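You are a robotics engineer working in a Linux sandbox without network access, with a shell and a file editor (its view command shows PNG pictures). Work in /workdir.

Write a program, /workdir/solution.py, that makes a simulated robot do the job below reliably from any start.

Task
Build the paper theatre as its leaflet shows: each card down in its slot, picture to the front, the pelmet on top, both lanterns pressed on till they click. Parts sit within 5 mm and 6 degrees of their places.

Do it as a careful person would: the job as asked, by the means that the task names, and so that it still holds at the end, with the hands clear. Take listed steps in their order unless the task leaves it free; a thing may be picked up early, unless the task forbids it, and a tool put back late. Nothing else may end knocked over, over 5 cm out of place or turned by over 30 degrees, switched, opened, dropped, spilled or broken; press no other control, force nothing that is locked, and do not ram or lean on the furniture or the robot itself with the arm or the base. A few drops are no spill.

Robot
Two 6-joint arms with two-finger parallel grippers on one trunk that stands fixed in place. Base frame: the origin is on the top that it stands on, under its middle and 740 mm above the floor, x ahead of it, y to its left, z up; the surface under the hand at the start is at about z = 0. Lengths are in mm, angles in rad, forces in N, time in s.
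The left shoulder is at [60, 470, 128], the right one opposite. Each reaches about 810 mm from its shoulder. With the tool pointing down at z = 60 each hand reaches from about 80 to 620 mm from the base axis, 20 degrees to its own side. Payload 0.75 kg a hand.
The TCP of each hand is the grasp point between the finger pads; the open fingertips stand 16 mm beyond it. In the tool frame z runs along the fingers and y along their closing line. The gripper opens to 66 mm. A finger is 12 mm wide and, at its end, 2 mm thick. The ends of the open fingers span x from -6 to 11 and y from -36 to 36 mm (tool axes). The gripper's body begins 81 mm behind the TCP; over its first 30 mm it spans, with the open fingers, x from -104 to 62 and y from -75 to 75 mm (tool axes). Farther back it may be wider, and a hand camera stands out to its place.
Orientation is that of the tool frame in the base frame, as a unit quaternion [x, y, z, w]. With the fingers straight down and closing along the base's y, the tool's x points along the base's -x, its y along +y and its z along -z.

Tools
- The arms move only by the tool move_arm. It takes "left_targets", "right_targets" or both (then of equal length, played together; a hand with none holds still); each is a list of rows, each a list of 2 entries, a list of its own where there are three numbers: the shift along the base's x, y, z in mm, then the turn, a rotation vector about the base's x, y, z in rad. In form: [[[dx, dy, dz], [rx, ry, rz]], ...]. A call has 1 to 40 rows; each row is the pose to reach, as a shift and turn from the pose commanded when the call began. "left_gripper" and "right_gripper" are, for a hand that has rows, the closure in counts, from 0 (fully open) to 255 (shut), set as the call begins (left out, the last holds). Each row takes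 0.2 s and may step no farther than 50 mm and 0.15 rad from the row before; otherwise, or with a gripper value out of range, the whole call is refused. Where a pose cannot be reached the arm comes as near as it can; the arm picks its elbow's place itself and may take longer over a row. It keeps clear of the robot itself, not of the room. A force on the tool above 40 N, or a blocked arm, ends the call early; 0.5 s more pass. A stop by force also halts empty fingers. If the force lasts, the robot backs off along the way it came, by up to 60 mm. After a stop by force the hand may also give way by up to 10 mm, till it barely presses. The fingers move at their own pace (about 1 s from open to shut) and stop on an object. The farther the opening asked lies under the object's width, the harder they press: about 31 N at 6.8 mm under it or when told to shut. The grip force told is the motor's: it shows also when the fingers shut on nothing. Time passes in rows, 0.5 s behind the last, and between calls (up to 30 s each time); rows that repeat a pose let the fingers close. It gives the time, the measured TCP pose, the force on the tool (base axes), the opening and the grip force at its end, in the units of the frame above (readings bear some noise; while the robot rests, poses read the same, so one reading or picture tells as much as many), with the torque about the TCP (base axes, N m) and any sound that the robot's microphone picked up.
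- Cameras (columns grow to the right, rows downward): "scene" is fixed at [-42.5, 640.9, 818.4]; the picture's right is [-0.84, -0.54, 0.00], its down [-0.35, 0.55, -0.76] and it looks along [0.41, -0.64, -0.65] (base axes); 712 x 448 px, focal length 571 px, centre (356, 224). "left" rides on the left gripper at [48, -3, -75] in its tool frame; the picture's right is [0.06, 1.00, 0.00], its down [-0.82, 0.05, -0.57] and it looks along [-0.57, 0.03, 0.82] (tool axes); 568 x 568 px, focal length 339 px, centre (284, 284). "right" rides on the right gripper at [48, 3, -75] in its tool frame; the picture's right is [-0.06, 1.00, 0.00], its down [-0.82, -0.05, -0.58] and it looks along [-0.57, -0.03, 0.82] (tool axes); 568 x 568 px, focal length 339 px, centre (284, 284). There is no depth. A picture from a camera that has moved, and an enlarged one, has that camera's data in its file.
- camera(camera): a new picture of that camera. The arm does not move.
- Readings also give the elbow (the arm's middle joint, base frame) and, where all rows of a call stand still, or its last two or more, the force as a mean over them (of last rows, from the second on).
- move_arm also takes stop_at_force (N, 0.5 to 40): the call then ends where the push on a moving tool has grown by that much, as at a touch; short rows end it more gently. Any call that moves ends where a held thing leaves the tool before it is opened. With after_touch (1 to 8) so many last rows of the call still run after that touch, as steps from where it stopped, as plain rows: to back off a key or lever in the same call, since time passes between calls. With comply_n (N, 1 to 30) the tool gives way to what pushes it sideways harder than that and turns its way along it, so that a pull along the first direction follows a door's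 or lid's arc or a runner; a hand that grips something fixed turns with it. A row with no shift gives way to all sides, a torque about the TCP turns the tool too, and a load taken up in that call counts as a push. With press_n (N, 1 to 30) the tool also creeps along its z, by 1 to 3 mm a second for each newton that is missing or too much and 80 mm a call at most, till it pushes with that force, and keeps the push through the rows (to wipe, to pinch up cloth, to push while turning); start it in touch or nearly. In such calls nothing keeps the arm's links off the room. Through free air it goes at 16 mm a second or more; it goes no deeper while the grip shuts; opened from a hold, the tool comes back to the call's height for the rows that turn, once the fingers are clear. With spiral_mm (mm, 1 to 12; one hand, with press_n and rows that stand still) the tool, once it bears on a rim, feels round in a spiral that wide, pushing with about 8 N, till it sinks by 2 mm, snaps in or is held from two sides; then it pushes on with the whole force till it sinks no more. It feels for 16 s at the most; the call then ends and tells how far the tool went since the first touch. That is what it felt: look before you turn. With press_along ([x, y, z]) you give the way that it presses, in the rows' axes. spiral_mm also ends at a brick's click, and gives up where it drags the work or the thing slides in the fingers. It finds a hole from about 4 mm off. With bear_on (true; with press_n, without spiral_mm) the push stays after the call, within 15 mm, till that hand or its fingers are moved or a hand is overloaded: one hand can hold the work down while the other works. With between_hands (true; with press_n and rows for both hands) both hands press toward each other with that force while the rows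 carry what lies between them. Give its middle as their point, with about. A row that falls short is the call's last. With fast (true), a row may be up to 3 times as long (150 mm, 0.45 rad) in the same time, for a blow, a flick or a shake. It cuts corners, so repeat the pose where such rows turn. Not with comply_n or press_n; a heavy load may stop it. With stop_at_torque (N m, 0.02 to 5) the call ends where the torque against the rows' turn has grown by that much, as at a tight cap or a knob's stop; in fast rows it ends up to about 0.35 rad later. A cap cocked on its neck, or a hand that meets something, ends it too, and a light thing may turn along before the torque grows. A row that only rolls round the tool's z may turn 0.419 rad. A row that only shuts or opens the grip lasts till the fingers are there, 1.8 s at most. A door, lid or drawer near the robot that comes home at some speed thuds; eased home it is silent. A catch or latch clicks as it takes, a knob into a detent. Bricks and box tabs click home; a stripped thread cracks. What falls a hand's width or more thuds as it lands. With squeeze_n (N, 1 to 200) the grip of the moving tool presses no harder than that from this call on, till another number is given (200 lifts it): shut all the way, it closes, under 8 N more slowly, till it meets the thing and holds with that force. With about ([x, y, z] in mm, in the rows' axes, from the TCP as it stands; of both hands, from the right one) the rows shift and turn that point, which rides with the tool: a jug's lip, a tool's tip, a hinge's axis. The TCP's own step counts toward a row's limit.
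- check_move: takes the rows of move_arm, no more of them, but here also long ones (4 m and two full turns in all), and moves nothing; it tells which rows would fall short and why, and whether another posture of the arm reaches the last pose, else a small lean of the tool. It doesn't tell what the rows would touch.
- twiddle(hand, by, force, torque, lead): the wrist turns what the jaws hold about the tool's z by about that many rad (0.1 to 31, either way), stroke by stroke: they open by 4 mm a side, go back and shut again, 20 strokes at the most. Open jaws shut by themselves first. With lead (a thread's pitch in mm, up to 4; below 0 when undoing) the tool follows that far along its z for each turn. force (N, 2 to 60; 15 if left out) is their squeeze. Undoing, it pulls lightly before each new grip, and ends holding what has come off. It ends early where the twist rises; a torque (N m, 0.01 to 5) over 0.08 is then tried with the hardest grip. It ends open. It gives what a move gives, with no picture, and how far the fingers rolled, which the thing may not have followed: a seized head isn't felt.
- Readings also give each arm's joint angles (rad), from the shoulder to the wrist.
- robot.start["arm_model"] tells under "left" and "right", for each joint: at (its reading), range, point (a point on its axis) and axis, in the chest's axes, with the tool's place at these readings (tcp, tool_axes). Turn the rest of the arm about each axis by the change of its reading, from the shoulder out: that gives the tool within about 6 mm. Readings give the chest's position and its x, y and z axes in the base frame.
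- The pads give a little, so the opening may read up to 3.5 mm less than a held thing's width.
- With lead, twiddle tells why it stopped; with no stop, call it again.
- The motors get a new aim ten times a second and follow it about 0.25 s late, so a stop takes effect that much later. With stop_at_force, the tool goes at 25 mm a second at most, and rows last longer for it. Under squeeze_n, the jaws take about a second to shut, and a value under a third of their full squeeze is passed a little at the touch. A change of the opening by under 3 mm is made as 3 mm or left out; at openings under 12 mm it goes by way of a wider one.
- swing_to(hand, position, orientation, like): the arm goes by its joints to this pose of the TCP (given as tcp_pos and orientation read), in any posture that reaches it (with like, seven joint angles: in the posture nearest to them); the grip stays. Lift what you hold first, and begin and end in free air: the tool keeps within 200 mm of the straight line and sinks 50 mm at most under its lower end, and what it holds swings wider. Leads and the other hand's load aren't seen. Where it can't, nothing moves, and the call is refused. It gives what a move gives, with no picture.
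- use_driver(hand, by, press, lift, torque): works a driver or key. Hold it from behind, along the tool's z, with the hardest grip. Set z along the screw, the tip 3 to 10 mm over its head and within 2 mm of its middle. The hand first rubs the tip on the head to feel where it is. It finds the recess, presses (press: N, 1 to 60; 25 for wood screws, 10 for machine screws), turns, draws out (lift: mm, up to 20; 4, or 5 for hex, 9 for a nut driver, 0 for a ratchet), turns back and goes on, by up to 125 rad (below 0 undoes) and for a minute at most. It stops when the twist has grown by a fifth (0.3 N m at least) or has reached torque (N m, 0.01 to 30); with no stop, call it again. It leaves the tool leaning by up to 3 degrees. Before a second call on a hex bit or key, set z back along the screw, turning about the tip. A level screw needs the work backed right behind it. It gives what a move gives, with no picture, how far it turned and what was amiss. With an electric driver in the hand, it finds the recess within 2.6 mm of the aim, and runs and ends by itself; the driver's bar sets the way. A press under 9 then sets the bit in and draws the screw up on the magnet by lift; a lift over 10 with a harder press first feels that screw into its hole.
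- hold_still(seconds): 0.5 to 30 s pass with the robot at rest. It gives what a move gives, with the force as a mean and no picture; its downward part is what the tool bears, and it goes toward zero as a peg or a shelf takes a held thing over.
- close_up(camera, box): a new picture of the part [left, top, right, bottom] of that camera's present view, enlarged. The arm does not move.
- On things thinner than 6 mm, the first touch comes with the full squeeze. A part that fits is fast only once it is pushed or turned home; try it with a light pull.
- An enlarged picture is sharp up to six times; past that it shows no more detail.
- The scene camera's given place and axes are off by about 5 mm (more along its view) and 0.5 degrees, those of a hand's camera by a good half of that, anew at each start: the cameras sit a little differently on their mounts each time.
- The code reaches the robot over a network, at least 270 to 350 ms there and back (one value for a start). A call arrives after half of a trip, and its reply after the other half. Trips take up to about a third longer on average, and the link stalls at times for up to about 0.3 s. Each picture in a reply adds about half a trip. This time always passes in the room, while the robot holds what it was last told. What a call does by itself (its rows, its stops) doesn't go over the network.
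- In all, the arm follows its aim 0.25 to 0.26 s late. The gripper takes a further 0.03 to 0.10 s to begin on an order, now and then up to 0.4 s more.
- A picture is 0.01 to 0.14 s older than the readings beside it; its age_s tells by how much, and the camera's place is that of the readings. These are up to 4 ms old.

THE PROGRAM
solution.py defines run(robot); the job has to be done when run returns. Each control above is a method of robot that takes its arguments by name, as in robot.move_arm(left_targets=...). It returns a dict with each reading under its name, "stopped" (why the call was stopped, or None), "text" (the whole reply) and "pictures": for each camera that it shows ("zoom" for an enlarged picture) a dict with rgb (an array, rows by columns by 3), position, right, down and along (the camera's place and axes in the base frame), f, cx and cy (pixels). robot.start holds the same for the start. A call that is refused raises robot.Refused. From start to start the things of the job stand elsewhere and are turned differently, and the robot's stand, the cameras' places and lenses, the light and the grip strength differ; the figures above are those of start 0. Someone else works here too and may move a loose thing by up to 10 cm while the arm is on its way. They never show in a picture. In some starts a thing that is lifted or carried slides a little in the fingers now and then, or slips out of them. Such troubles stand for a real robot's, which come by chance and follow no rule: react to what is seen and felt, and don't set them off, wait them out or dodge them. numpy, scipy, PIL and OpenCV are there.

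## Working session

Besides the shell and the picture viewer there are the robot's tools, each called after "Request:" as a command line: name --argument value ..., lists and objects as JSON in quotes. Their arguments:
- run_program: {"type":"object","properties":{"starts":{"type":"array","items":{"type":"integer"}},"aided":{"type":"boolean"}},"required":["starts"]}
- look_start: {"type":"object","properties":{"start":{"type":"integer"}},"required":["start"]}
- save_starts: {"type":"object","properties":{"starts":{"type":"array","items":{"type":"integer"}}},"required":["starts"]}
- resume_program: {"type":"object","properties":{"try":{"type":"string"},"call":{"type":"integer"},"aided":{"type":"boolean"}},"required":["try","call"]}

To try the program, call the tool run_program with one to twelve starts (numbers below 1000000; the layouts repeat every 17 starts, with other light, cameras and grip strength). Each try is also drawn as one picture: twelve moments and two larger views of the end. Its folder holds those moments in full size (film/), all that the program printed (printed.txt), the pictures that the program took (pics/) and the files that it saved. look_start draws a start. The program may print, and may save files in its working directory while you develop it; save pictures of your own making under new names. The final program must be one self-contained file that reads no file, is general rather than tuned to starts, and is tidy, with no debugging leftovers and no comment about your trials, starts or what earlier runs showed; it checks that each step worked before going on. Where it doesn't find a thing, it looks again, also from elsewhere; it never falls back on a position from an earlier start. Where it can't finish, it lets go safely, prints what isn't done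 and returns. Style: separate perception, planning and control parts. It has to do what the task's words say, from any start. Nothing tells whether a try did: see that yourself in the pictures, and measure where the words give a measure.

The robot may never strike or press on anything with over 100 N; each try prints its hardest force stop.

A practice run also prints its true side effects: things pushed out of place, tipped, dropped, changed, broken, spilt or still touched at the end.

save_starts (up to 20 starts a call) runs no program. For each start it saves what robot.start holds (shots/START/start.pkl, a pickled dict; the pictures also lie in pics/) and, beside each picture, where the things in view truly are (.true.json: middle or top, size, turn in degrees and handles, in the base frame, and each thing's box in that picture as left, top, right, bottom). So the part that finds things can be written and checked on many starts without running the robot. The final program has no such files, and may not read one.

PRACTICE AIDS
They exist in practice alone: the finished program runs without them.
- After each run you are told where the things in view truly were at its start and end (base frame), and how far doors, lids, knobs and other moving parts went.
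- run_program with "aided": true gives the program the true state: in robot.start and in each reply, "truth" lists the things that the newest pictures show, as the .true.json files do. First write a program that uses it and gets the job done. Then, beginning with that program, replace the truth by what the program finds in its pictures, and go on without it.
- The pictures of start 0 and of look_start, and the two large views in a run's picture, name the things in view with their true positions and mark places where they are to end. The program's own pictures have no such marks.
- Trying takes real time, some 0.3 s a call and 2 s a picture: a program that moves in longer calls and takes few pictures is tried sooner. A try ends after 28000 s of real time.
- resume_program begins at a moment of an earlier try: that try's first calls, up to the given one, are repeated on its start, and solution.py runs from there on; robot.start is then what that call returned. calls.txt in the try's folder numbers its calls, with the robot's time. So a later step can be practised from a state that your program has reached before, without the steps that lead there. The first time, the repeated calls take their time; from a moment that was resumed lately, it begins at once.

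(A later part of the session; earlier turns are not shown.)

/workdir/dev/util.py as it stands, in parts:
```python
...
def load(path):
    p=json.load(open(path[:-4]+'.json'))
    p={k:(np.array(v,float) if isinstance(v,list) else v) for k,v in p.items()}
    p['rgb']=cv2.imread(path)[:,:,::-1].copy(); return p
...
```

Request:
run_program --starts '[113,119,115,1044,124,125,126,127]'

```text
start 113: the program ran to its end; ended at 1237 s after 695 calls; force stops 0; side effects: none; picture: runs/046_start113/film.png
truly, at the start (base frame, mm): flower bed card middle [234.0, 128.0, 21.0], turned -90.0 degrees; goose card middle [284.0, 58.0, 37.0], turned -90.0 degrees; owl card middle [284.0, 198.0, 40.0], turned -90.0 degrees; cake card middle [284.0, 128.0, 45.0], turned -90.0 degrees; hills card middle [339.0, 128.0, 37.0], turned -90.0 degrees; night sky card middle [406.0, 128.0, 69.0], turned -90.0 degrees; blossom tree card middle [338.0, -278.0, 57.0], turned -90.0 degrees; blossom tree card middle [341.0, -418.0, 57.0], turned -90.0 degrees; fir tree card middle [338.0, -348.0, 60.0], turned -90.0 degrees; fir tree card middle [403.0, -423.0, 60.0], turned -90.0 degrees; curtain card middle [402.0, -350.0, 71.0], turned -90.0 degrees; curtain card middle [406.0, -265.0, 71.0], turned -90.0 degrees; red pelmet middle [284.0, -348.0, 25.0], turned -90.0 degrees; yellow lantern middle [248.0, -300.0, 24.0], turned -86.0 degrees; yellow lantern middle [249.0, -356.0, 27.0], turned -88.0 degrees; theatre stage middle [299.0, -110.0, 15.0], turned -90.0 degrees
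truly, at the end (base frame, mm): flower bed card middle [262.0, -102.0, 27.0], turned -90.0 degrees; goose card middle [286.0, -78.0, 43.0], turned -91.0 degrees; owl card middle [285.0, -127.0, 46.0], turned -90.0 degrees; cake card middle [309.0, -102.0, 51.0], turned -91.0 degrees; hills card middle [334.0, -102.0, 43.0], turned -91.0 degrees; night sky card middle [360.0, -103.0, 75.0], turned -91.0 degrees; blossom tree card middle [286.0, -32.0, 63.0], turned -91.0 degrees; blossom tree card middle [285.0, -172.0, 63.0], turned -91.0 degrees; fir tree card middle [310.0, -52.0, 66.0], turned -91.0 degrees; fir tree card middle [309.0, -153.0, 66.0], turned -90.0 degrees; curtain card middle [238.0, -27.0, 77.0], turned -90.0 degrees; curtain card middle [237.0, -177.0, 77.0], turned -90.0 degrees; red pelmet middle [238.0, -103.0, 153.0], turned -90.0 degrees; yellow lantern middle [237.0, -136.0, 33.0], turned 117.0 degrees; yellow lantern middle [238.0, -68.0, 33.0], turned 5.0 degrees; spacer strip middle [362.0, 500.0, 15.0], turned -90.0 degrees
The theatre is built.

start 119: the program ran to its end; ended at 1424 s after 756 calls; force stops 5, the hardest at 62 N; side effects: none; picture: runs/046_start119/film.png
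truly, at the start (base frame, mm): flower bed card middle [234.0, 128.0, 21.0], turned -90.0 degrees; goose card middle [284.0, 58.0, 37.0], turned -90.0 degrees; owl card middle [284.0, 198.0, 40.0], turned -90.0 degrees; cake card middle [284.0, 128.0, 45.0], turned -90.0 degrees; hills card middle [339.0, 128.0, 37.0], turned -90.0 degrees; night sky card middle [406.0, 128.0, 69.0], turned -90.0 degrees; blossom tree card middle [338.0, -278.0, 57.0], turned -90.0 degrees; blossom tree card middle [341.0, -418.0, 57.0], turned -90.0 degrees; fir tree card middle [338.0, -348.0, 60.0], turned -90.0 degrees; fir tree card middle [403.0, -423.0, 60.0], turned -90.0 degrees; curtain card middle [402.0, -350.0, 71.0], turned -90.0 degrees; curtain card middle [406.0, -265.0, 71.0], turned -90.0 degrees; red pelmet middle [284.0, -348.0, 25.0], turned -90.0 degrees; yellow lantern middle [250.0, -316.0, 27.0], turned -82.0 degrees; yellow lantern middle [245.0, -402.0, 24.0], turned 172.0 degrees; spacer strip middle [362.0, 450.0, 15.0], turned -90.0 degrees
truly, at the end (base frame, mm): flower bed card middle [263.0, -108.0, 27.0], turned -90.0 degrees; goose card middle [286.0, -83.0, 43.0], turned -90.0 degrees; owl card middle [287.0, -133.0, 46.0], turned -90.0 degrees; cake card middle [311.0, -108.0, 51.0], turned -90.0 degrees; hills card middle [334.0, -108.0, 43.0], turned -90.0 degrees; night sky card middle [356.0, -107.0, 75.0], turned -90.0 degrees; blossom tree card middle [284.0, -37.0, 63.0], turned -90.0 degrees; blossom tree card middle [287.0, -178.0, 63.0], turned -89.0 degrees; fir tree card middle [310.0, -58.0, 66.0], turned -90.0 degrees; fir tree card middle [311.0, -158.0, 66.0], turned -90.0 degrees; curtain card middle [238.0, -32.0,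 77.0], turned -89.0 degrees; curtain card middle [240.0, -183.0, 77.0], turned -89.0 degrees; red pelmet middle [240.0, -109.0, 153.0], turned -89.0 degrees; yellow lantern middle [238.0, -74.0, 33.0], turned 13.0 degrees; yellow lantern middle [239.0, -142.0, 33.0], turned 44.0 degrees; album front cover middle [312.0, 350.0, 18.0], turned -90.0 degrees
The theatre is built.

start 115: the program ran to its end; ended at 1275 s after 707 calls; force stops 0; side effects: none; picture: runs/046_start115/film.png
truly, at the start (base frame, mm): flower bed card middle [184.0, 128.0, 21.0], turned -90.0 degrees; goose card middle [234.0, 58.0, 37.0], turned -90.0 degrees; owl card middle [234.0, 198.0, 40.0], turned -90.0 degrees; cake card middle [234.0, 128.0, 45.0], turned -90.0 degrees; hills card middle [289.0, 128.0, 37.0], turned -90.0 degrees; night sky card middle [356.0, 128.0, 69.0], turned -90.0 degrees; blossom tree card middle [287.0, -278.0, 57.0], turned -90.0 degrees; blossom tree card middle [291.0, -418.0, 57.0], turned -90.0 degrees; fir tree card middle [287.0, -348.0, 60.0], turned -90.0 degrees; fir tree card middle [352.0, -423.0, 60.0], turned -90.0 degrees; curtain card middle [352.0, -351.0, 71.0], turned -90.0 degrees; curtain card middle [356.0, -265.0, 71.0], turned -90.0 degrees; red pelmet middle [234.0, -348.0, 25.0], turned -90.0 degrees; yellow lantern middle [179.0, -270.0, 27.0], turned -95.0 degrees; yellow lantern middle [188.0, -366.0, 27.0], turned -96.0 degrees; spacer strip middle [312.0, 450.0, 15.0], turned -90.0 degrees
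truly, at the end (base frame, mm): flower bed card middle [212.0, -110.0, 27.0], turned -90.0 degrees; goose card middle [236.0, -84.0, 43.0], turned -90.0 degrees; owl card middle [237.0, -135.0, 46.0], turned -90.0 degrees; cake card middle [261.0, -109.0, 51.0], turned -90.0 degrees; hills card middle [285.0, -109.0, 43.0], turned -90.0 degrees; night sky card middle [306.0, -109.0, 75.0], turned -90.0 degrees; blossom tree card middle [236.0, -40.0, 63.0], turned -90.0 degrees; blossom tree card middle [237.0, -180.0, 63.0], turned -89.0 degrees; fir tree card middle [258.0, -59.0, 66.0], turned -90.0 degrees; fir tree card middle [259.0, -159.0, 66.0], turned -90.0 degrees; curtain card middle [187.0, -34.0, 77.0], turned -89.0 degrees; curtain card middle [188.0, -185.0, 77.0], turned -89.0 degrees; red pelmet middle [186.0, -110.0, 153.0], turned -89.0 degrees; yellow lantern middle [189.0, -144.0, 33.0], turned -64.0 degrees; yellow lantern middle [188.0, -76.0, 33.0], turned -27.0 degrees; album front cover middle [262.0, 350.0, 18.0], turned -90.0 degrees
The theatre is built.

start 1044: the program ran to its end; ended at 1088 s after 597 calls; force stops 0; side effects: none; picture: runs/046_start1044/film.png
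truly, at the start (base frame, mm): flower bed card middle [234.0, 178.0, 21.0], turned -90.0 degrees; goose card middle [284.0, 108.0, 37.0], turned -90.0 degrees; owl card middle [284.0, 248.0, 40.0], turned -90.0 degrees; cake card middle [284.0, 178.0, 45.0], turned -90.0 degrees; hills card middle [339.0, 178.0, 37.0], turned -90.0 degrees; night sky card middle [406.0, 178.0, 69.0], turned -90.0 degrees; blossom tree card middle [337.0, -228.0, 57.0], turned -90.0 degrees; blossom tree card middle [341.0, -368.0, 57.0], turned -90.0 degrees; fir tree card middle [337.0, -298.0, 60.0], turned -90.0 degrees; fir tree card middle [402.0, -373.0, 60.0], turned -90.0 degrees; curtain card middle [402.0, -301.0, 71.0], turned -90.0 degrees; curtain card middle [406.0, -215.0, 71.0], turned -90.0 degrees; red pelmet middle [284.0, -298.0, 25.0], turned -90.0 degrees; yellow lantern middle [247.0, -285.0, 27.0], turned -101.0 degrees; yellow lantern middle [232.0, -362.0, 27.0], turned -85.0 degrees; theatre stage middle [299.0, -60.0, 15.0], turned -90.0 degrees
truly, at the end (base frame, mm): flower bed card middle [262.0, -49.0, 27.0], turned -90.0 degrees; goose card middle [286.0, -24.0, 43.0], turned -90.0 degrees; owl card middle [286.0, -74.0, 46.0], turned -90.0 degrees; cake card middle [310.0, -49.0, 51.0], turned -90.0 degrees; hills card middle [334.0, -49.0, 43.0], turned -90.0 degrees; night sky card middle [360.0, -49.0, 75.0], turned -90.0 degrees; blossom tree card middle [286.0, 21.0, 63.0], turned -90.0 degrees; blossom tree card middle [286.0, -119.0, 63.0], turned -90.0 degrees; fir tree card middle [310.0, 0.0, 66.0], turned -90.0 degrees; fir tree card middle [310.0, -100.0, 66.0], turned -90.0 degrees; curtain card middle [238.0, 27.0, 77.0],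 turned -89.0 degrees; curtain card middle [239.0, -124.0, 77.0], turned -89.0 degrees; red pelmet middle [239.0, -50.0, 153.0], turned -89.0 degrees; yellow lantern middle [238.0, -15.0, 33.0], turned -10.0 degrees; yellow lantern middle [238.0, -83.0, 33.0], turned -27.0 degrees; thumb nut middle [224.0, 475.0, 12.0], turned -90.0 degrees
The theatre is built.

start 124: the program ran to its end; ended at 1283 s after 693 calls; force stops 0; side effects: none; picture: runs/046_start124/film.png
truly, at the start (base frame, mm): flower bed card middle [184.0, 178.0, 21.0], turned -90.0 degrees; goose card middle [234.0, 108.0, 37.0], turned -90.0 degrees; owl card middle [234.0, 248.0, 40.0], turned -90.0 degrees; cake card middle [234.0, 178.0, 45.0], turned -90.0 degrees; hills card middle [289.0, 178.0, 37.0], turned -90.0 degrees; night sky card middle [356.0, 178.0, 69.0], turned -90.0 degrees; blossom tree card middle [287.0, -228.0, 57.0], turned -90.0 degrees; blossom tree card middle [291.0, -368.0, 57.0], turned -90.0 degrees; fir tree card middle [287.0, -298.0, 60.0], turned -90.0 degrees; fir tree card middle [352.0, -373.0, 60.0], turned -90.0 degrees; curtain card middle [352.0, -301.0, 71.0], turned -90.0 degrees; curtain card middle [356.0, -215.0, 71.0], turned -90.0 degrees; red pelmet middle [234.0, -298.0, 25.0], turned -90.0 degrees; yellow lantern middle [190.0, -292.0, 27.0], turned -97.0 degrees; yellow lantern middle [194.0, -351.0, 27.0], turned -102.0 degrees; green album page middle [350.0, 395.0, 16.0], turned -90.0 degrees
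truly, at the end (base frame, mm): flower bed card middle [215.0, -63.0, 27.0], turned -91.0 degrees; goose card middle [239.0, -37.0, 43.0], turned -91.0 degrees; owl card middle [238.0, -88.0, 46.0], turned -91.0 degrees; cake card middle [263.0, -64.0, 51.0], turned -91.0 degrees; hills card middle [286.0, -64.0, 43.0], turned -91.0 degrees; night sky card middle [313.0, -64.0, 75.0], turned -91.0 degrees; blossom tree card middle [240.0, 7.0, 63.0], turned -91.0 degrees; blossom tree card middle [237.0, -133.0, 63.0], turned -91.0 degrees; fir tree card middle [261.0, -14.0, 66.0], turned -91.0 degrees; fir tree card middle [262.0, -114.0, 66.0], turned -91.0 degrees; curtain card middle [192.0, 13.0, 77.0], turned -90.0 degrees; curtain card middle [189.0, -138.0, 77.0], turned -91.0 degrees; red pelmet middle [263.0, -298.0, 22.0], turned -90.0 degrees; yellow lantern middle [191.0, -28.0, 33.0], turned -65.0 degrees; yellow lantern middle [190.0, -96.0, 33.0], turned 79.0 degrees; spacer strip middle [312.0, 500.0, 15.0], turned -90.0 degrees
Stopped: the pelmet is no longer in its slot. Not done: pelmet.

start 125: the program ran to its end; ended at 1139 s after 620 calls; force stops 0; side effects: none; picture: runs/046_start125/film.png
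truly, at the start (base frame, mm): flower bed card middle [234.0, 78.0, 21.0], turned -90.0 degrees; goose card middle [284.0, 8.0, 37.0], turned -90.0 degrees; owl card middle [284.0, 148.0, 40.0], turned -90.0 degrees; cake card middle [284.0, 78.0, 45.0], turned -90.0 degrees; hills card middle [339.0, 78.0, 37.0], turned -90.0 degrees; night sky card middle [406.0, 78.0, 69.0], turned -90.0 degrees; blossom tree card middle [337.0, -328.0, 57.0], turned -90.0 degrees; blossom tree card middle [341.0, -468.0, 57.0], turned -90.0 degrees; fir tree card middle [337.0, -398.0, 60.0], turned -90.0 degrees; fir tree card middle [402.0, -473.0, 60.0], turned -90.0 degrees; curtain card middle [402.0, -401.0, 71.0], turned -90.0 degrees; curtain card middle [406.0, -315.0, 71.0], turned -90.0 degrees; red pelmet middle [284.0, -398.0, 25.0], turned -90.0 degrees; yellow lantern middle [236.0, -361.0, 27.0], turned -95.0 degrees; yellow lantern middle [241.0, -460.0, 27.0], turned -109.0 degrees; spacer strip middle [362.0, 450.0, 15.0], turned -90.0 degrees
truly, at the end (base frame, mm): flower bed card middle [261.0, -163.0, 27.0], turned -91.0 degrees; goose card middle [286.0, -137.0, 43.0], turned -91.0 degrees; owl card middle [285.0, -188.0, 46.0], turned -91.0 degrees; cake card middle [309.0, -163.0, 51.0], turned -91.0 degrees; hills card middle [333.0, -163.0, 43.0], turned -91.0 degrees; night sky card middle [355.0, -164.0, 75.0], turned -91.0 degrees; blossom tree card middle [286.0, -93.0, 63.0], turned -91.0 degrees; blossom tree card middle [282.0, -233.0, 63.0], turned -91.0 degrees; fir tree card middle [310.0, -114.0, 66.0], turned -91.0 degrees; fir tree card middle [308.0, -214.0, 66.0], turned -90.0 degrees; curtain card middle [238.0, -86.0, 77.0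], turned -90.0 degrees; curtain card middle [237.0, -237.0, 77.0], turned -90.0 degrees; red pelmet middle [239.0, -163.0, 153.0], turned -90.0 degrees; yellow lantern middle [238.0, -128.0, 33.0], turned -29.0 degrees; yellow lantern middle [237.0, -196.0, 33.0], turned -21.0 degrees; spacer strip middle [362.0, 400.0, 15.0], turned -90.0 degrees
The theatre is built.

start 126: the program ran to its end; ended at 1172 s after 642 calls; force stops 0; side effects: none; picture: runs/046_start126/film.png
truly, at the start (base frame, mm): flower bed card middle [234.0, 178.0, 21.0], turned -90.0 degrees; goose card middle [284.0, 108.0, 37.0], turned -90.0 degrees; owl card middle [284.0, 248.0, 40.0], turned -90.0 degrees; cake card middle [284.0, 178.0, 45.0], turned -90.0 degrees; hills card middle [339.0, 178.0, 37.0], turned -90.0 degrees; night sky card middle [406.0, 178.0, 69.0], turned -90.0 degrees; blossom tree card middle [338.0, -228.0, 57.0], turned -90.0 degrees; blossom tree card middle [341.0, -368.0, 57.0], turned -90.0 degrees; fir tree card middle [338.0, -298.0, 60.0], turned -90.0 degrees; fir tree card middle [403.0, -373.0, 60.0], turned -90.0 degrees; curtain card middle [402.0, -300.0, 71.0], turned -90.0 degrees; curtain card middle [406.0, -215.0, 71.0], turned -90.0 degrees; red pelmet middle [284.0, -298.0, 25.0], turned -90.0 degrees; yellow lantern middle [247.0, -284.0, 27.0], turned -101.0 degrees; yellow lantern middle [232.0, -362.0, 27.0], turned -85.0 degrees; theatre leaflet middle [556.0, 19.0, 133.0], turned -89.0 degrees
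truly, at the end (base frame, mm): flower bed card middle [263.0, -62.0, 27.0], turned -90.0 degrees; goose card middle [287.0, -38.0, 43.0], turned -90.0 degrees; owl card middle [287.0, -87.0, 46.0], turned -90.0 degrees; cake card middle [311.0, -63.0, 51.0], turned -90.0 degrees; hills card middle [335.0, -62.0, 43.0], turned -90.0 degrees; night sky card middle [362.0, -61.0, 75.0], turned -90.0 degrees; blossom tree card middle [287.0, 7.0, 63.0], turned -90.0 degrees; blossom tree card middle [287.0, -132.0, 63.0], turned -90.0 degrees; fir tree card middle [311.0, -13.0, 66.0], turned -89.0 degrees; fir tree card middle [311.0, -113.0, 66.0], turned -89.0 degrees; curtain card middle [237.0, 13.0, 77.0], turned -89.0 degrees; curtain card middle [239.0, -138.0, 77.0], turned -89.0 degrees; red pelmet middle [237.0, -64.0, 153.0], turned -89.0 degrees; yellow lantern middle [239.0, -29.0, 33.0], turned -10.0 degrees; yellow lantern middle [239.0, -97.0, 33.0], turned -24.0 degrees; spacer strip middle [362.0, 500.0, 15.0], turned -90.0 degrees
The theatre is built.

start 127: the program ran to its end; ended at 1059 s after 596 calls; force stops 0; side effects: none; picture: runs/046_start127/film.png
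truly, at the start (base frame, mm): flower bed card middle [234.0, 178.0, 21.0], turned -90.0 degrees; goose card middle [284.0, 108.0, 37.0], turned -90.0 degrees; owl card middle [284.0, 248.0, 40.0], turned -90.0 degrees; cake card middle [284.0, 178.0, 45.0], turned -90.0 degrees; hills card middle [339.0, 178.0, 37.0], turned -90.0 degrees; night sky card middle [406.0, 178.0, 69.0], turned -90.0 degrees; blossom tree card middle [338.0, -228.0, 57.0], turned -90.0 degrees; blossom tree card middle [341.0, -368.0, 57.0], turned -90.0 degrees; fir tree card middle [338.0, -298.0, 60.0], turned -90.0 degrees; fir tree card middle [403.0, -373.0, 60.0], turned -90.0 degrees; curtain card middle [402.0, -300.0, 71.0], turned -90.0 degrees; curtain card middle [406.0, -215.0, 71.0], turned -90.0 degrees; red pelmet middle [284.0, -298.0, 25.0], turned -90.0 degrees; yellow lantern middle [229.0, -244.0, 27.0], turned -100.0 degrees; yellow lantern middle [229.0, -320.0, 27.0], turned -92.0 degrees; theatre stage middle [299.0, -60.0, 15.0], turned -90.0 degrees
truly, at the end (base frame, mm): flower bed card middle [264.0, -61.0, 27.0], turned -90.0 degrees; goose card middle [288.0, -36.0, 43.0], turned -90.0 degrees; owl card middle [288.0, -86.0, 46.0], turned -90.0 degrees; cake card middle [312.0, -61.0, 51.0], turned -90.0 degrees; hills card middle [336.0, -61.0, 43.0], turned -90.0 degrees; night sky card middle [358.0, -62.0, 75.0], turned -90.0 degrees; blossom tree card middle [289.0, 9.0, 63.0], turned -90.0 degrees; blossom tree card middle [287.0, -131.0, 63.0], turned -90.0 degrees; fir tree card middle [312.0, -11.0, 66.0], turned -90.0 degrees; fir tree card middle [312.0, -111.0, 66.0], turned -90.0 degrees; curtain card middle [241.0, 14.0, 77.0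], turned -90.0 degrees; curtain card middle [241.0, -137.0, 77.0], turned -90.0 degrees; red pelmet middle [242.0, -62.0, 153.0], turned -89.0 degrees; yellow lantern middle [240.0, -95.0, 33.0], turned -67.0 degrees; yellow lantern middle [240.0, -27.0, 33.0], turned -28.0 degrees; thumb nut middle [224.0, 475.0, 12.0], turned -90.0 degrees
The theatre is built.
```

```bash
cd /workdir; python3 dev/tab.py 046 | cut -c1-420; awk '/plan pelmet/{f=1} f' runs/046_start124/notes.txt | grep -v " lower " | cut -c1-200 | head -90
```

```text
   survey AGAIN
   survey AGAIN
start113 lantern/r0:68 lantern/r45:30 lantern/r0:49 flower/l24:34 goose/r24:30 owl/l40:39S2 cake/l32:38S1 rowof/l24:51A2 firtre/r0:40 firtre/r0:38 blossom/r0:33 blossom/r0:35 nights/l32:33 leftcu/r8:39 rightc/r0:39 pelmet/r0:43
start115 lantern/r0:95P2 lantern/r0:46 flower/l24:29 goose/r16:34 owl/l32:41 cake/l32:33 rowof/l24:33 firtre/r0:38 firtre/r0:39 blossom/r0:36 blossom/r0:51A2S6 nights/l32:33S1 leftcu/r0:35 rightc/r0:37 pelmet/r0:79W2
start119 lantern/r0:60['AGAIN'] lantern/r29:38['FAULT the right arm was stopped in row 17 (right h'] lantern/r29:50['FAULT the right arm was stopped in row 16 (right h', 'AGAIN'] lantern/r29:29 lantern/r0:41 flower/l32:28 goose/r24:31 owl/l40:34 cake/l32:37 rowof/l40:32 firtre/r0:43 firtre/r0:37 blossom/r0:42 blossom/r0:35 nights/l40:34S1 leftcu/r8:41 rightc/r0:37 pelmet/r0:45
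start124 lantern/r0:51 lantern/r12:40 flower/l16:33 goose/l16:34 owl/l24:37 cake/l16:38 rowof/l8:29 firtre/r0:39 firtre/r0:39 blossom/r8:30 blossom/r0:58A2S6 nights/l24:35 leftcu/r16:32 rightc/r0:52A2S6 pelmet/r0:23['FAULT the right arm was stopped in row 6 (right ha'] pelmet/r0:23['FAULT the pelmet is not where it was'] pelmet/r0:23['FAULT the pelmet is not where it was'] pelmet/r0:26['FAULT the pelmet is not where 
start125 lantern/r0:50 lantern/r0:46 flower/r16:59A3 goose/r8:28 owl/r40:37S1 cake/r16:35 rowof/r24:28 firtre/r0:37 firtre/r0:37 blossom/r0:35 blossom/r0:32 nights/r48:35S4 leftcu/r0:37 rightc/r0:36 pelmet/r0:42
start126 lantern/r0:54 lantern/r0:42 flower/l16:32 goose/l16:30 owl/l24:33 cake/l24:39 rowof/l16:65A3S1 firtre/r8:37 firtre/r0:40 blossom/r16:29 blossom/r0:32 nights/l24:36 leftcu/r16:34 rightc/r0:34 pelmet/r0:59W1
start127 lantern/r0:45 lantern/r0:43 flower/l16:30 goose/l16:30 owl/l32:44 cake/l24:35 rowof/l16:30 firtre/r8:38 firtre/r0:39 blossom/r16:31 blossom/r0:36 nights/l24:33 leftcu/r16:36 rightc/r0:35 pelmet/r0:44
start1044 lantern/r0:49 lantern/r0:43 flower/l16:31S2 goose/l16:29 owl/l24:40 cake/l16:37 rowof/l16:33 firtre/r8:36 firtre/r0:36 blossom/r16:31 blossom/r0:36 nights/l24:40S5 leftcu/r24:33 rightc/r0:33 pelmet/r0:43
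[596] plan pelmet right tilt 0.00 178.00
[612] gripped 10.20 [ 0.06  0.44  2.24  0.24 -0.77 -0.69]
[614] FAULT the right arm was stopped in row 6 (right hand): the held thing left the tool; the commanded pose is now the measured one 
[617]   stage [ 0.33  0.27  0.24 -0.15  0.08 -0.1 ] 0.98 125
[619] again pelmet 0.57
[619] plan pelmet right tilt 0.00 178.00
[636] gripped 0.00 [-0.55 -0.25 -1.97 -0.07 -0.25 -0.18]
[636] FAULT the pelmet is not where it was 
[640]   stage [ 0.33  0.49  0.53 -0.08  0.01  0.1 ] 0.98 125
[642] again pelmet 0.63
[642] plan pelmet right tilt 0.00 178.00
[659] gripped 0.00 [-2.68 -0.17 -1.8  -0.39 -0.13 -0.67]
[659] FAULT the pelmet is not where it was 
[663]   stage [-0.05 -0.54  0.34 -0.16  0.04 -0.07] 0.97 125
[665] again pelmet 0.52
[665] plan pelmet right tilt 0.00 178.00
[682] gripped 0.00 [ 1.17  1.76 -1.01  0.18 -0.83 -0.18]
[682] FAULT the pelmet is not where it was 
[686]   stage [-0.2   0.23  0.27 -0.16  0.05  0.07] 0.97 126
[688] again pelmet 0.29
[691] again pelmet 0.30
[691] GIVE UP recent call last):
  File "solution.py", line 2288, in build
    left[0][1]()
    ~~~~~~~~~~^^
  File "solution.py", line 2281, in <lambda>
    + [('pelmet', lambda: self.fit_card(PelmetErrand, self.world.pelmet, PELMET_PLACE))])
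                          ~~~~~~~~~~~~~^^^^^^^^^^^^^^^^^^^^^^^^^^^^^^^^^^^^^^^^^^^^^^^
  File "solution.py", line 2273, in fit_card
    self.find_card_again(card)
    ~~~~~~~~~~~~~~~~~~~~^^^^^^
  File "solution.py", line 2212, in find_card_again
    raise Trouble(f'the {card.kind.name} is no longer in its slot')
<run_path>.Trouble: the pelmet is no longer in its slot
```

```bash
cd /workdir && cat > dev/stops.py <<'EOF'
import pickle,sys,numpy as np
np.set_printoptions(precision=2,suppress=True,linewidth=200)
for d in sys.argv[1:]:
    st,L=pickle.load(open(d+'/log.pkl','rb'))
    for i,(n,a,r) in enumerate(L,1):
        if r.get('stopped'):
            s='left' if 'left_targets' in a else 'right'
            print(d[5:],i,s,'rows',len(a[s+'_targets']),np.array(a[s+'_targets'][-1][0]),'tcp',r[s+'_tcp_pos'],'elbow',r[s+'_joint angles'][3],'F',r[s+'_contact_force'],str(r['stopped'])[:110])
EOF
python3 dev/stops.py runs/046_start119 runs/03[3-9]_start* runs/040*
```

```text
046_start119 124 right rows 18 [-78.83 197.5  121.26] tcp [201.8, -235.7, 163.1] elbow 1.763 F [6.3, 15.4, 1.4] stopped in row 17 (right hand): the force on the tool passed its limit at 45 N (the readings are from after th
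046_start119 136 right rows 3 [0. 0. 0.] tcp [241.9, -402.8, 35.8] elbow 2.747 F [-1.0, 0.6, -1.2] stopped in row 1 (right hand): the force on the tool passed its limit at 61 N (the readings are from after the
046_start119 167 right rows 17 [-75.15 201.92 119.17] tcp [201.9, -230.9, 162.9] elbow 1.73 F [6.4, 17.1, 0.5] stopped in row 16 (right hand): the force on the tool passed its limit at 48 N (the readings are from after th
046_start119 179 right rows 3 [0. 0. 0.] tcp [243.7, -405.9, 36.3] elbow 2.752 F [2.9, 9.4, -2.1] stopped in row 1 (right hand): the force on the tool passed its limit at 62 N (the readings are from after the
046_start119 218 right rows 2 [ 0.2  -0.11 -2.25] tcp [242.9, -405.9, 36.2] elbow 2.756 F [-3.6, -0.5, 5.5] stopped in row 2 (right hand): the force on the tool passed its limit at 43 N (the readings are from after the
033_start39 87 right rows 2 [-0.18 -0.54 -1.3 ] tcp [182.4, -15.8, 61.0] elbow 1.511 F [1.3, 3.9, 3.5] stopped in row 2 (right hand): the held thing left the tool; the commanded pose is now the measured one
033_start44 120 right rows 2 [-0.01 -0.79 -1.3 ] tcp [183.0, -15.5, 59.3] elbow 1.511 F [-1.8, -6.8, -1.2] stopped in row 2 (right hand): the held thing left the tool; the commanded pose is now the measured one
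034_start49 104 right rows 2 [-0.13 -0.38 -2.12] tcp [235.0, -320.5, 41.6] elbow 2.683 F [-4.5, -0.5, 3.6] stopped in row 2 (right hand): the force on the tool passed its limit at 40 N (the readings are from after the
035_start63 152 right rows 2 [-0.41 -0.48 -1.3 ] tcp [241.9, -139.8, 57.6] elbow 1.915 F [-2.2, -3.2, 6.2] stopped in row 2 (right hand): the held thing left the tool; the commanded pose is now the measured one
035_start65 303 left rows 14 [ -13.75 -238.95   74.44] tcp [332.3, 177.3, 156.1] elbow 1.983 F [0.5, 2.3, 1.6] stopped in row 4 (left hand): the held thing left the tool; the commanded pose is now the measured one
035_start66 116 right rows 3 [0. 0. 0.] tcp [232.0, -320.8, 40.8] elbow 2.686 F [-5.8, 2.5, 1.8] stopped in row 1 (right hand): the force on the tool passed its limit at 58 N (the readings are from after the
036_start3 99 right rows 2 [-0.01 -0.87 -1.29] tcp [185.3, -66.0, 58.7] elbow 1.794 F [-0.4, -3.0, 1.0] stopped in row 2 (right hand): the force on the tool passed its limit at 40 N (the readings are from after the
036_start3 110 right rows 2 [-0.32 -0.59 -1.3 ] tcp [185.9, -65.7, 56.4] elbow 1.737 F [-1.5, -4.7, 1.7] stopped in row 2 (right hand): the held thing left the tool; the commanded pose is now the measured one
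037_start75 84 right rows 2 [-0.   -0.51 -1.29] tcp [242.9, -21.6, 56.6] elbow 1.403 F [1.2, 5.1, 1.1] stopped in row 2 (right hand): the held thing left the tool; the commanded pose is now the measured one
037_start76 100 right rows 2 [-0.4  -0.51 -1.3 ] tcp [237.6, -25.7, 61.8] elbow 1.496 F [-1.1, -1.1, 3.2] stopped in row 2 (right hand): the force on the tool passed its limit at 40 N (the readings are from after the
039_start100 105 right rows 3 [-0.06 -0.11 -2.74] tcp [235.4, -319.9, 41.7] elbow 2.677 F [-3.9, -1.4, 2.9] stopped in row 3 (right hand): the force on the tool passed its limit at 40 N (the readings are from after the
039_start93 103 right rows 2 [-0.33 -0.74 -1.3 ] tcp [237.7, -26.1, 62.0] elbow 1.504 F [1.1, 2.8, 4.4] stopped in row 2 (right hand): the force on the tool passed its limit at 40 N (the readings are from after the
039_start95 87 right rows 2 [-0.   -1.54 -1.31] tcp [183.5, -11.9, 60.0] elbow 1.51 F [0.5, 0.9, 4.5] stopped in row 2 (right hand): the held thing left the tool; the commanded pose is now the measured one
040_start104 81 right rows 2 [-0.01 -0.49 -1.3 ] tcp [232.6, -10.6, 62.1] elbow 1.428 F [0.3, 1.0, 1.9] stopped in row 2 (right hand): the held thing left the tool; the commanded pose is now the measured one
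```

```bash
cd /workdir && awk -F'[][]' '$2>=96 && $2<=228' runs/046_start119/notes.txt | cut -c1-170 | awk '!/lower/ || NR%1==0' | head -120; python3 - <<'EOF'
import pickle,numpy as np
np.set_printoptions(precision=2,suppress=True,linewidth=200)
st,L=pickle.load(open('/workdir/runs/046_start119/log.pkl','rb'))
for i in list(range(121,128))+[135,136,137]+list(range(216,227)):
    n,a,r=L[i-1]
    if n=='move_arm' and 'right_targets' in a: print(i,len(a['right_targets']),a.get('right_gripper'),r['right_tcp_pos'],r['right_joint angles'],r['right_contact_force'],r['right_gripper_width'],r['left_tcp_pos'])
print(L[123][2]['stopped'])
EOF
```

```text
[97]   lantern [241.08 -79.03  29.  ] [0. 0. 1.] 0.73
[100]   lantern [240.59 -78.17  29.  ] [0. 0. 1.] 0.84
[100] AGAIN
[102]   lantern [ 245.96 -404.25   24.  ] [-1.    0.02  0.  ] 0.82
[102]   lantern [ 280.49 -305.4    24.  ] [-1.   -0.06  0.  ] -0.58
[102]   lantern [ 280.33 -329.33   24.  ] [-1.    0.01  0.  ] -0.54
[102]   lantern [ 280.41 -329.04   24.  ] [-1.  0.  0.] -0.54
[102]   lantern [ 280.15 -353.17   24.  ] [-1.    0.09  0.  ] -0.29
[102]   lantern [ 399.72 -285.71   24.  ] [-0.21  0.98  0.  ] -0.33
[107] plan lantern right tilt 28.90 0.00
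[107] righting [ 174.   -208.67    3.38] [-0.   -0.42  0.91]
[110]   sighted [ 0.03 -0.72  0.  ] 0.93
[112]     lower [ 0.01 -1.77 21.53] 0.00 [-2.8  1.7  8.5]
[113]     lower [ 0.9  -0.62 18.32] 0.00 [-3.5  0.4  8.2]
[114]     lower [ 0.68 -0.16 16.3 ] 0.97 [-0.1  0.3  9.7]
[115]     lower [ 0.62 -0.11 13.16] 0.84 [ 0.1 -1.2  8.9]
[116]     lower [0.25 1.11 9.74] 0.41 [-0.4 -0.2  9.5]
[117]     lower [1.03 1.23 7.53] 1.21 [-1.8  1.8  8.7]
[118]     lower [ 0.52 -0.08  4.51] 1.18 [-2.4  3.1  9.7]
[119]     lower [ 0.21 -0.14  1.4 ] 1.07 [-1.2  0.2 13.5]
[120]     lower [0.23 0.33 0.98] 3.05 [-12.5   1.2  29.4]
[122] gripped 14.70 [ 0.12 -0.22 -1.31 -0.01  0.04 -0.15]
[124] FAULT the right arm was stopped in row 17 (right hand): the force on the tool passed its limit at 45 N (the readings are from after the stop) (hand on the other arm
[128]     lower [-1.39 -4.17 20.17] 0.00 [-1.  -1.4  8.8]
[129]     lower [-1.32 -2.2  15.94] 0.00 [ 0.1 -1.   9. ]
[130]     lower [-1.01 -1.92 12.93] 0.00 [ 0.2 -1.   8.6]
[131]     lower [-0.3  -0.79  8.69] 0.00 [-1.5 -1.   7.7]
[132]     lower [-0.54  0.95  6.67] 0.98 [0.7 0.4 8.5]
[133]     lower [-0.05  0.97  4.36] 1.68 [-1.7  2.3  9.8]
[134]     lower [0.44 0.43 1.95] 2.27 [-5.6  1.6 18.4]
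[135]     lower [ 1.31 -0.09  1.07] 4.33 [-12.3  -1.7  28.2]
[139]   lantern [241.08 -78.76  29.  ] [0. 0. 1.] 0.54
[141]   lantern [ 251.13 -407.92   24.  ] [ 0.1 -1.   0. ] -0.20
[141]   lantern [ 280.81 -350.48   24.  ] [-1.   -0.07  0.  ] -0.36
[143]   lantern [225.23 -78.86  30.  ] [-0.87 -0.49  0.  ] -0.03
[143]   lantern [ 278.27 -279.78   24.  ] [-1.    0.07  0.  ] -0.50
[143]   lantern [ 277.83 -351.2    24.  ] [-0.98  0.21  0.  ] -0.22
[145]   lantern [ 246.9  -408.17   24.  ] [-1.    0.01  0.  ] 0.66
[145]   lantern [ 280.01 -352.08   24.  ] [-0.99  0.17  0.  ] -0.35
[150] plan lantern right tilt 28.90 0.00
[150] righting [ 174.   -208.67    3.38] [-0.   -0.42  0.91]
[153]   sighted [ 0.9  -0.06  0.  ] 0.94
[155]     lower [ 0.39 -0.45 20.89] 0.40 [ 0.6 -1.1  9.9]
[156]     lower [-0.78  0.95 18.37] 0.87 [ 0.6 -1.   9.1]
[157]     lower [-1.39  0.72 14.95] 0.45 [-1.7  0.9  8.6]
[158]     lower [-1.38  0.59 12.14] 0.65 [-0.7  2.   8.6]
[159]     lower [-0.61  0.63  9.62] 1.13 [-2.9  1.7  8.9]
[160]     lower [-0.28  0.99  6.08] 0.58 [-2.4  2.5  9.9]
[161]     lower [ 0.16 -0.37  2.95] 0.46 [-2.3  1.8  9.4]
[162]     lower [0.39 0.07 1.27] 1.77 [-2.5  0.5 14.5]
[163]     lower [0.42 0.42 0.96] 3.73 [-13.   -2.6  28.7]
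[165] gripped 14.90 [-0.02 -0.23 -0.66  0.16 -0.26 -0.34]
[167] FAULT the right arm was stopped in row 16 (right hand): the force on the tool passed its limit at 48 N (the readings are from after the stop) (hand on the other arm
[171]     lower [-2.32 -3.77 18.29] 0.00 [-4.1 -0.2  8.4]
[172]     lower [-0.95 -2.61 15.16] 0.00 [-2.8 -0.5  8.6]
[173]     lower [-0.09 -1.83 12.42] 0.26 [-0.2 -0.2  8.9]
[174]     lower [ 0.39 -1.07 10.  ] 0.00 [ 0.3 -0.4  8. ]
[175]     lower [ 0.48 -0.52  7.79] 0.78 [ 0.6 -0.9  9.3]
[176]     lower [0.79 0.08 4.17] 0.17 [0.  0.2 9.2]
[177]     lower [-0.12 -0.17  1.65] 0.65 [-4.  -1.8 15.3]
[178]     lower [ 0.53 -0.01  1.36] 3.01 [-12.3  -1.9  26.9]
[182]   lantern [ 318.93 -279.98   23.  ] [0. 0. 1.] -0.71
[182]   lantern [241.28 -78.93  29.  ] [0. 0. 1.] 0.59
[184]   lantern [ 278.47 -373.13   24.  ] [-1.   -0.05  0.  ] -0.38
[184]   lantern [ 263.35 -413.88   23.  ] [0. 0. 1.] 0.10
[184]   lantern [ 278.43 -373.6    24.  ] [-1.   -0.04  0.  ] -0.38
[184]   lantern [ 291.97 -347.04   24.  ] [-0.15  0.99  0.  ] -0.34
[184]   lantern [ 278.52 -325.99   24.  ] [-0.97 -0.25  0.  ] -0.37
[186]   lantern [ 247.67 -410.88   24.  ] [-0.92  0.39  0.  ] 0.00
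[186]   lantern [ 292.57 -357.78   24.  ] [-0.44 -0.9   0.  ] -0.46
[188]   lantern [ 250.89 -412.48   24.  ] [-0.07 -1.    0.  ] -0.27
[188]   lantern [ 279.85 -352.53   24.  ] [-1.   -0.02  0.  ] -0.41
[191]   lantern [240.24 -78.61  29.  ] [0. 0. 1.] 0.11
[191]   lantern [ 276.3  -276.82   24.  ] [-0.92  0.38  0.  ] -0.48
[191]   lantern [ 352.74 -453.49   24.  ] [-0.66  0.75  0.  ] -0.48
[193]   lantern [240.68 -79.2   29.  ] [0. 0. 1.] 0.72
[195]   lantern [241.8  -78.83  29.  ] [0. 0. 1.] 0.89
[195] AGAIN
[198]   lantern [ 275.79 -326.77   24.  ] [-0.91  0.41  0.  ] -0.29
[198]   lantern [ 314.34 -374.19   24.  ] [ 0.96 -0.29  0.  ] 0.09
[198]   lantern [241.16 -78.77  29.  ] [0. 0. 1.] 0.72
[200]   lantern [ 246.71 -411.24   24.  ] [-1.    0.03  0.  ] 0.86
[200]   lantern [ 278.07 -351.38   24.  ] [-0.99  0.11  0.  ] -0.11
[200]   lantern [ 290.52 -352.71   24.  ] [-0.17 -0.99  0.  ] -0.37
[200]   lantern [ 278.46 -279.59   24.  ] [-1.   -0.09  0.  ] -0.46
[200]   lantern [ 394.93 -280.4    24.  ] [-0.62  0.79  0.  ] -0.15
[205] plan lantern right tilt 28.90 0.00
[205] righting [ 174.   -208.67    3.38] [-0.   -0.42  0.91]
[208]   sighted [ 1.35 -0.63  0.  ] 0.94
[210]     lower [-0.57 -1.38 21.28] 0.27 [-2.1  2.1  9.6]
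[211]     lower [-0.16 -1.32 18.77] 0.77 [-2.7  1.   8.6]
[212]     lower [ 0.38 -1.09 16.44] 1.43 [-1.8  1.2  9.3]
[213]     lower [ 0.5  -0.81 12.04] 0.03 [ 0.2 -1.4  9.2]
[214]     lower [0.2  0.26 9.32] 0.32 [0.6 0.7 9.1]
[215]     lower [0.27 0.46 5.68] 0.00 [-1.3  1.4  9.5]
[216]     lower [-0.35 -0.4   2.57] 0.00 [0.4 0.4 9.5]
[217]     lower [-0.36  0.13  1.27] 1.69 [-10.5  -3.3  19.9]
[218]     lower [-0.32  0.28  1.16] inf [-3.6 -0.5  5.5]
[219] gripped 14.90 [ 0.29 -0.72 -1.26 -0.06 -0.13  0.13]
[223]     lower [-3.5  -4.15 15.79] 0.00 [ -4.9 -11.5   4.1]
[224]     lower [-1.83 -2.61 12.25] 0.00 [ -5.  -13.2   4.7]
[225]     lower [ 0.3  -2.21  8.76] 0.00 [ -4.7 -11.9   4.1]
[226]     lower [ 0.81 -1.62  5.76] 0.00 [ -3.6 -10.6   3.9]
[227]     lower [ 1.11 -1.32  3.66] 0.00 [ -3.3 -11.9   4.6]
[228]     lower [ 0.91 -0.59  1.6 ] 0.94 [-2.  -8.3  9.4]
121 3 None [241.2, -399.4, 36.2] [0.859, -0.37, 0.0, 2.745, -0.688, 0.801, 1.365] [-3.5, 0.4, 7.9] 27.5 [140.1, 1.1, 105.6]
122 3 255 [240.8, -399.2, 36.3] [0.864, -0.37, 0.0, 2.745, -0.688, 0.805, 1.375] [1.0, -2.7, 6.1] 14.7 [140.1, 1.1, 105.5]
123 4 None [242.7, -399.7, 55.5] [0.855, -0.442, 0.0, 2.712, -0.637, 0.881, 1.292] [3.5, 0.1, -13.5] 14.7 [140.1, 1.1, 105.4]
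124 18 None [201.8, -235.7, 163.1] [1.197, 0.138, 0.0, 1.763, -0.244, 1.862, -0.009] [6.3, 15.4, 1.4] 14.7 [135.8, 3.2, 107.8]
125 4 None [203.1, -236.9, 182.7] [1.196, 0.112, 0.0, 1.726, -0.255, 1.913, -0.019] [1.4, -0.7, -10.3] 14.7 [136.2, 2.9, 107.9]
126 22 None [239.6, -398.9, 193.3] [0.881, -0.698, 0.0, 2.36, -0.494, 1.403, 0.951] [4.6, 9.4, 6.3] 14.7 [136.1, 2.3, 108.1]
127 9 None [237.3, -405.0, 59.2] [0.862, -0.478, 0.0, 2.717, -0.62, 0.922, 1.274] [-1.9, 0.9, 9.0] 14.7 [136.2, 2.1, 108.0]
135 3 None [242.0, -399.6, 35.0] [0.867, -0.356, 0.0, 2.745, -0.707, 0.803, 1.408] [-12.3, -1.7, 28.2] 14.7 [136.3, 1.7, 107.6]
136 3 147 [241.9, -402.8, 35.8] [0.869, -0.358, 0.0, 2.747, -0.716, 0.819, 1.403] [-1.0, 0.6, -1.2] 19.5 [136.3, 1.7, 107.6]
137 8 None [247.9, -395.3, 179.4] [0.848, -0.646, 0.0, 2.375, -0.489, 1.346, 0.937] [3.2, 2.3, -10.2] 19.3 [136.4, 1.5, 107.9]
216 3 None [242.9, -406.5, 37.6] [0.82, -0.387, 0.0, 2.751, -0.682, 0.798, 1.326] [0.4, 0.4, 9.5] 27.9 [266.8, 483.2, 308.5]
217 3 None [242.9, -406.0, 36.3] [0.82, -0.382, 0.0, 2.752, -0.688, 0.792, 1.335] [-10.5, -3.3, 19.9] 27.3 [266.7, 483.2, 308.6]
218 2 None [242.9, -405.9, 36.2] [0.822, -0.384, 0.0, 2.756, -0.691, 0.789, 1.333] [-3.6, -0.5, 5.5] 27.3 [266.7, 483.2, 308.6]
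219 3 255 [242.9, -405.5, 36.3] [0.822, -0.384, 0.0, 2.756, -0.691, 0.787, 1.337] [-1.5, -2.4, 3.5] 14.9 [266.6, 483.3, 308.6]
220 4 None [243.9, -406.0, 55.8] [0.826, -0.468, 0.0, 2.728, -0.644, 0.867, 1.246] [4.3, 0.6, -13.1] 14.9 [266.6, 483.3, 308.6]
221 17 None [171.4, -195.9, 179.3] [1.286, 0.234, 0.0, 1.583, -0.166, 2.0, -0.269] [-3.1, -16.8, -4.1] 14.9 [266.6, 483.3, 308.7]
222 10 None [164.4, -201.2, 36.0] [1.299, 0.419, 0.0, 1.826, -0.141, 1.573, -0.185] [0.9, 2.9, 5.8] 14.9 [266.6, 483.3, 308.8]
223 3 None [165.0, -202.7, 31.8] [1.295, 0.433, 0.0, 1.827, -0.141, 1.571, -0.183] [-4.9, -11.5, 4.1] 14.9 [266.6, 483.3, 308.8]
224 3 None [166.7, -201.1, 28.2] [1.292, 0.447, 0.0, 1.819, -0.145, 1.567, -0.185] [-5.0, -13.2, 4.7] 14.9 [266.6, 483.3, 308.8]
225 3 None [168.8, -200.7, 24.7] [1.288, 0.457, 0.0, 1.817, -0.147, 1.559, -0.187] [-4.7, -11.9, 4.1] 14.9 [266.6, 483.3, 308.7]
226 3 None [169.3, -200.1, 21.7] [1.286, 0.464, 0.0, 1.815, -0.148, 1.552, -0.187] [-3.6, -10.6, 3.9] 14.9 [266.6, 483.3, 308.6]
stopped in row 17 (right hand): the force on the tool passed its limit at 45 N (the readings are from after the stop) (hand on the other arm); the commanded pose is now the measured one
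```

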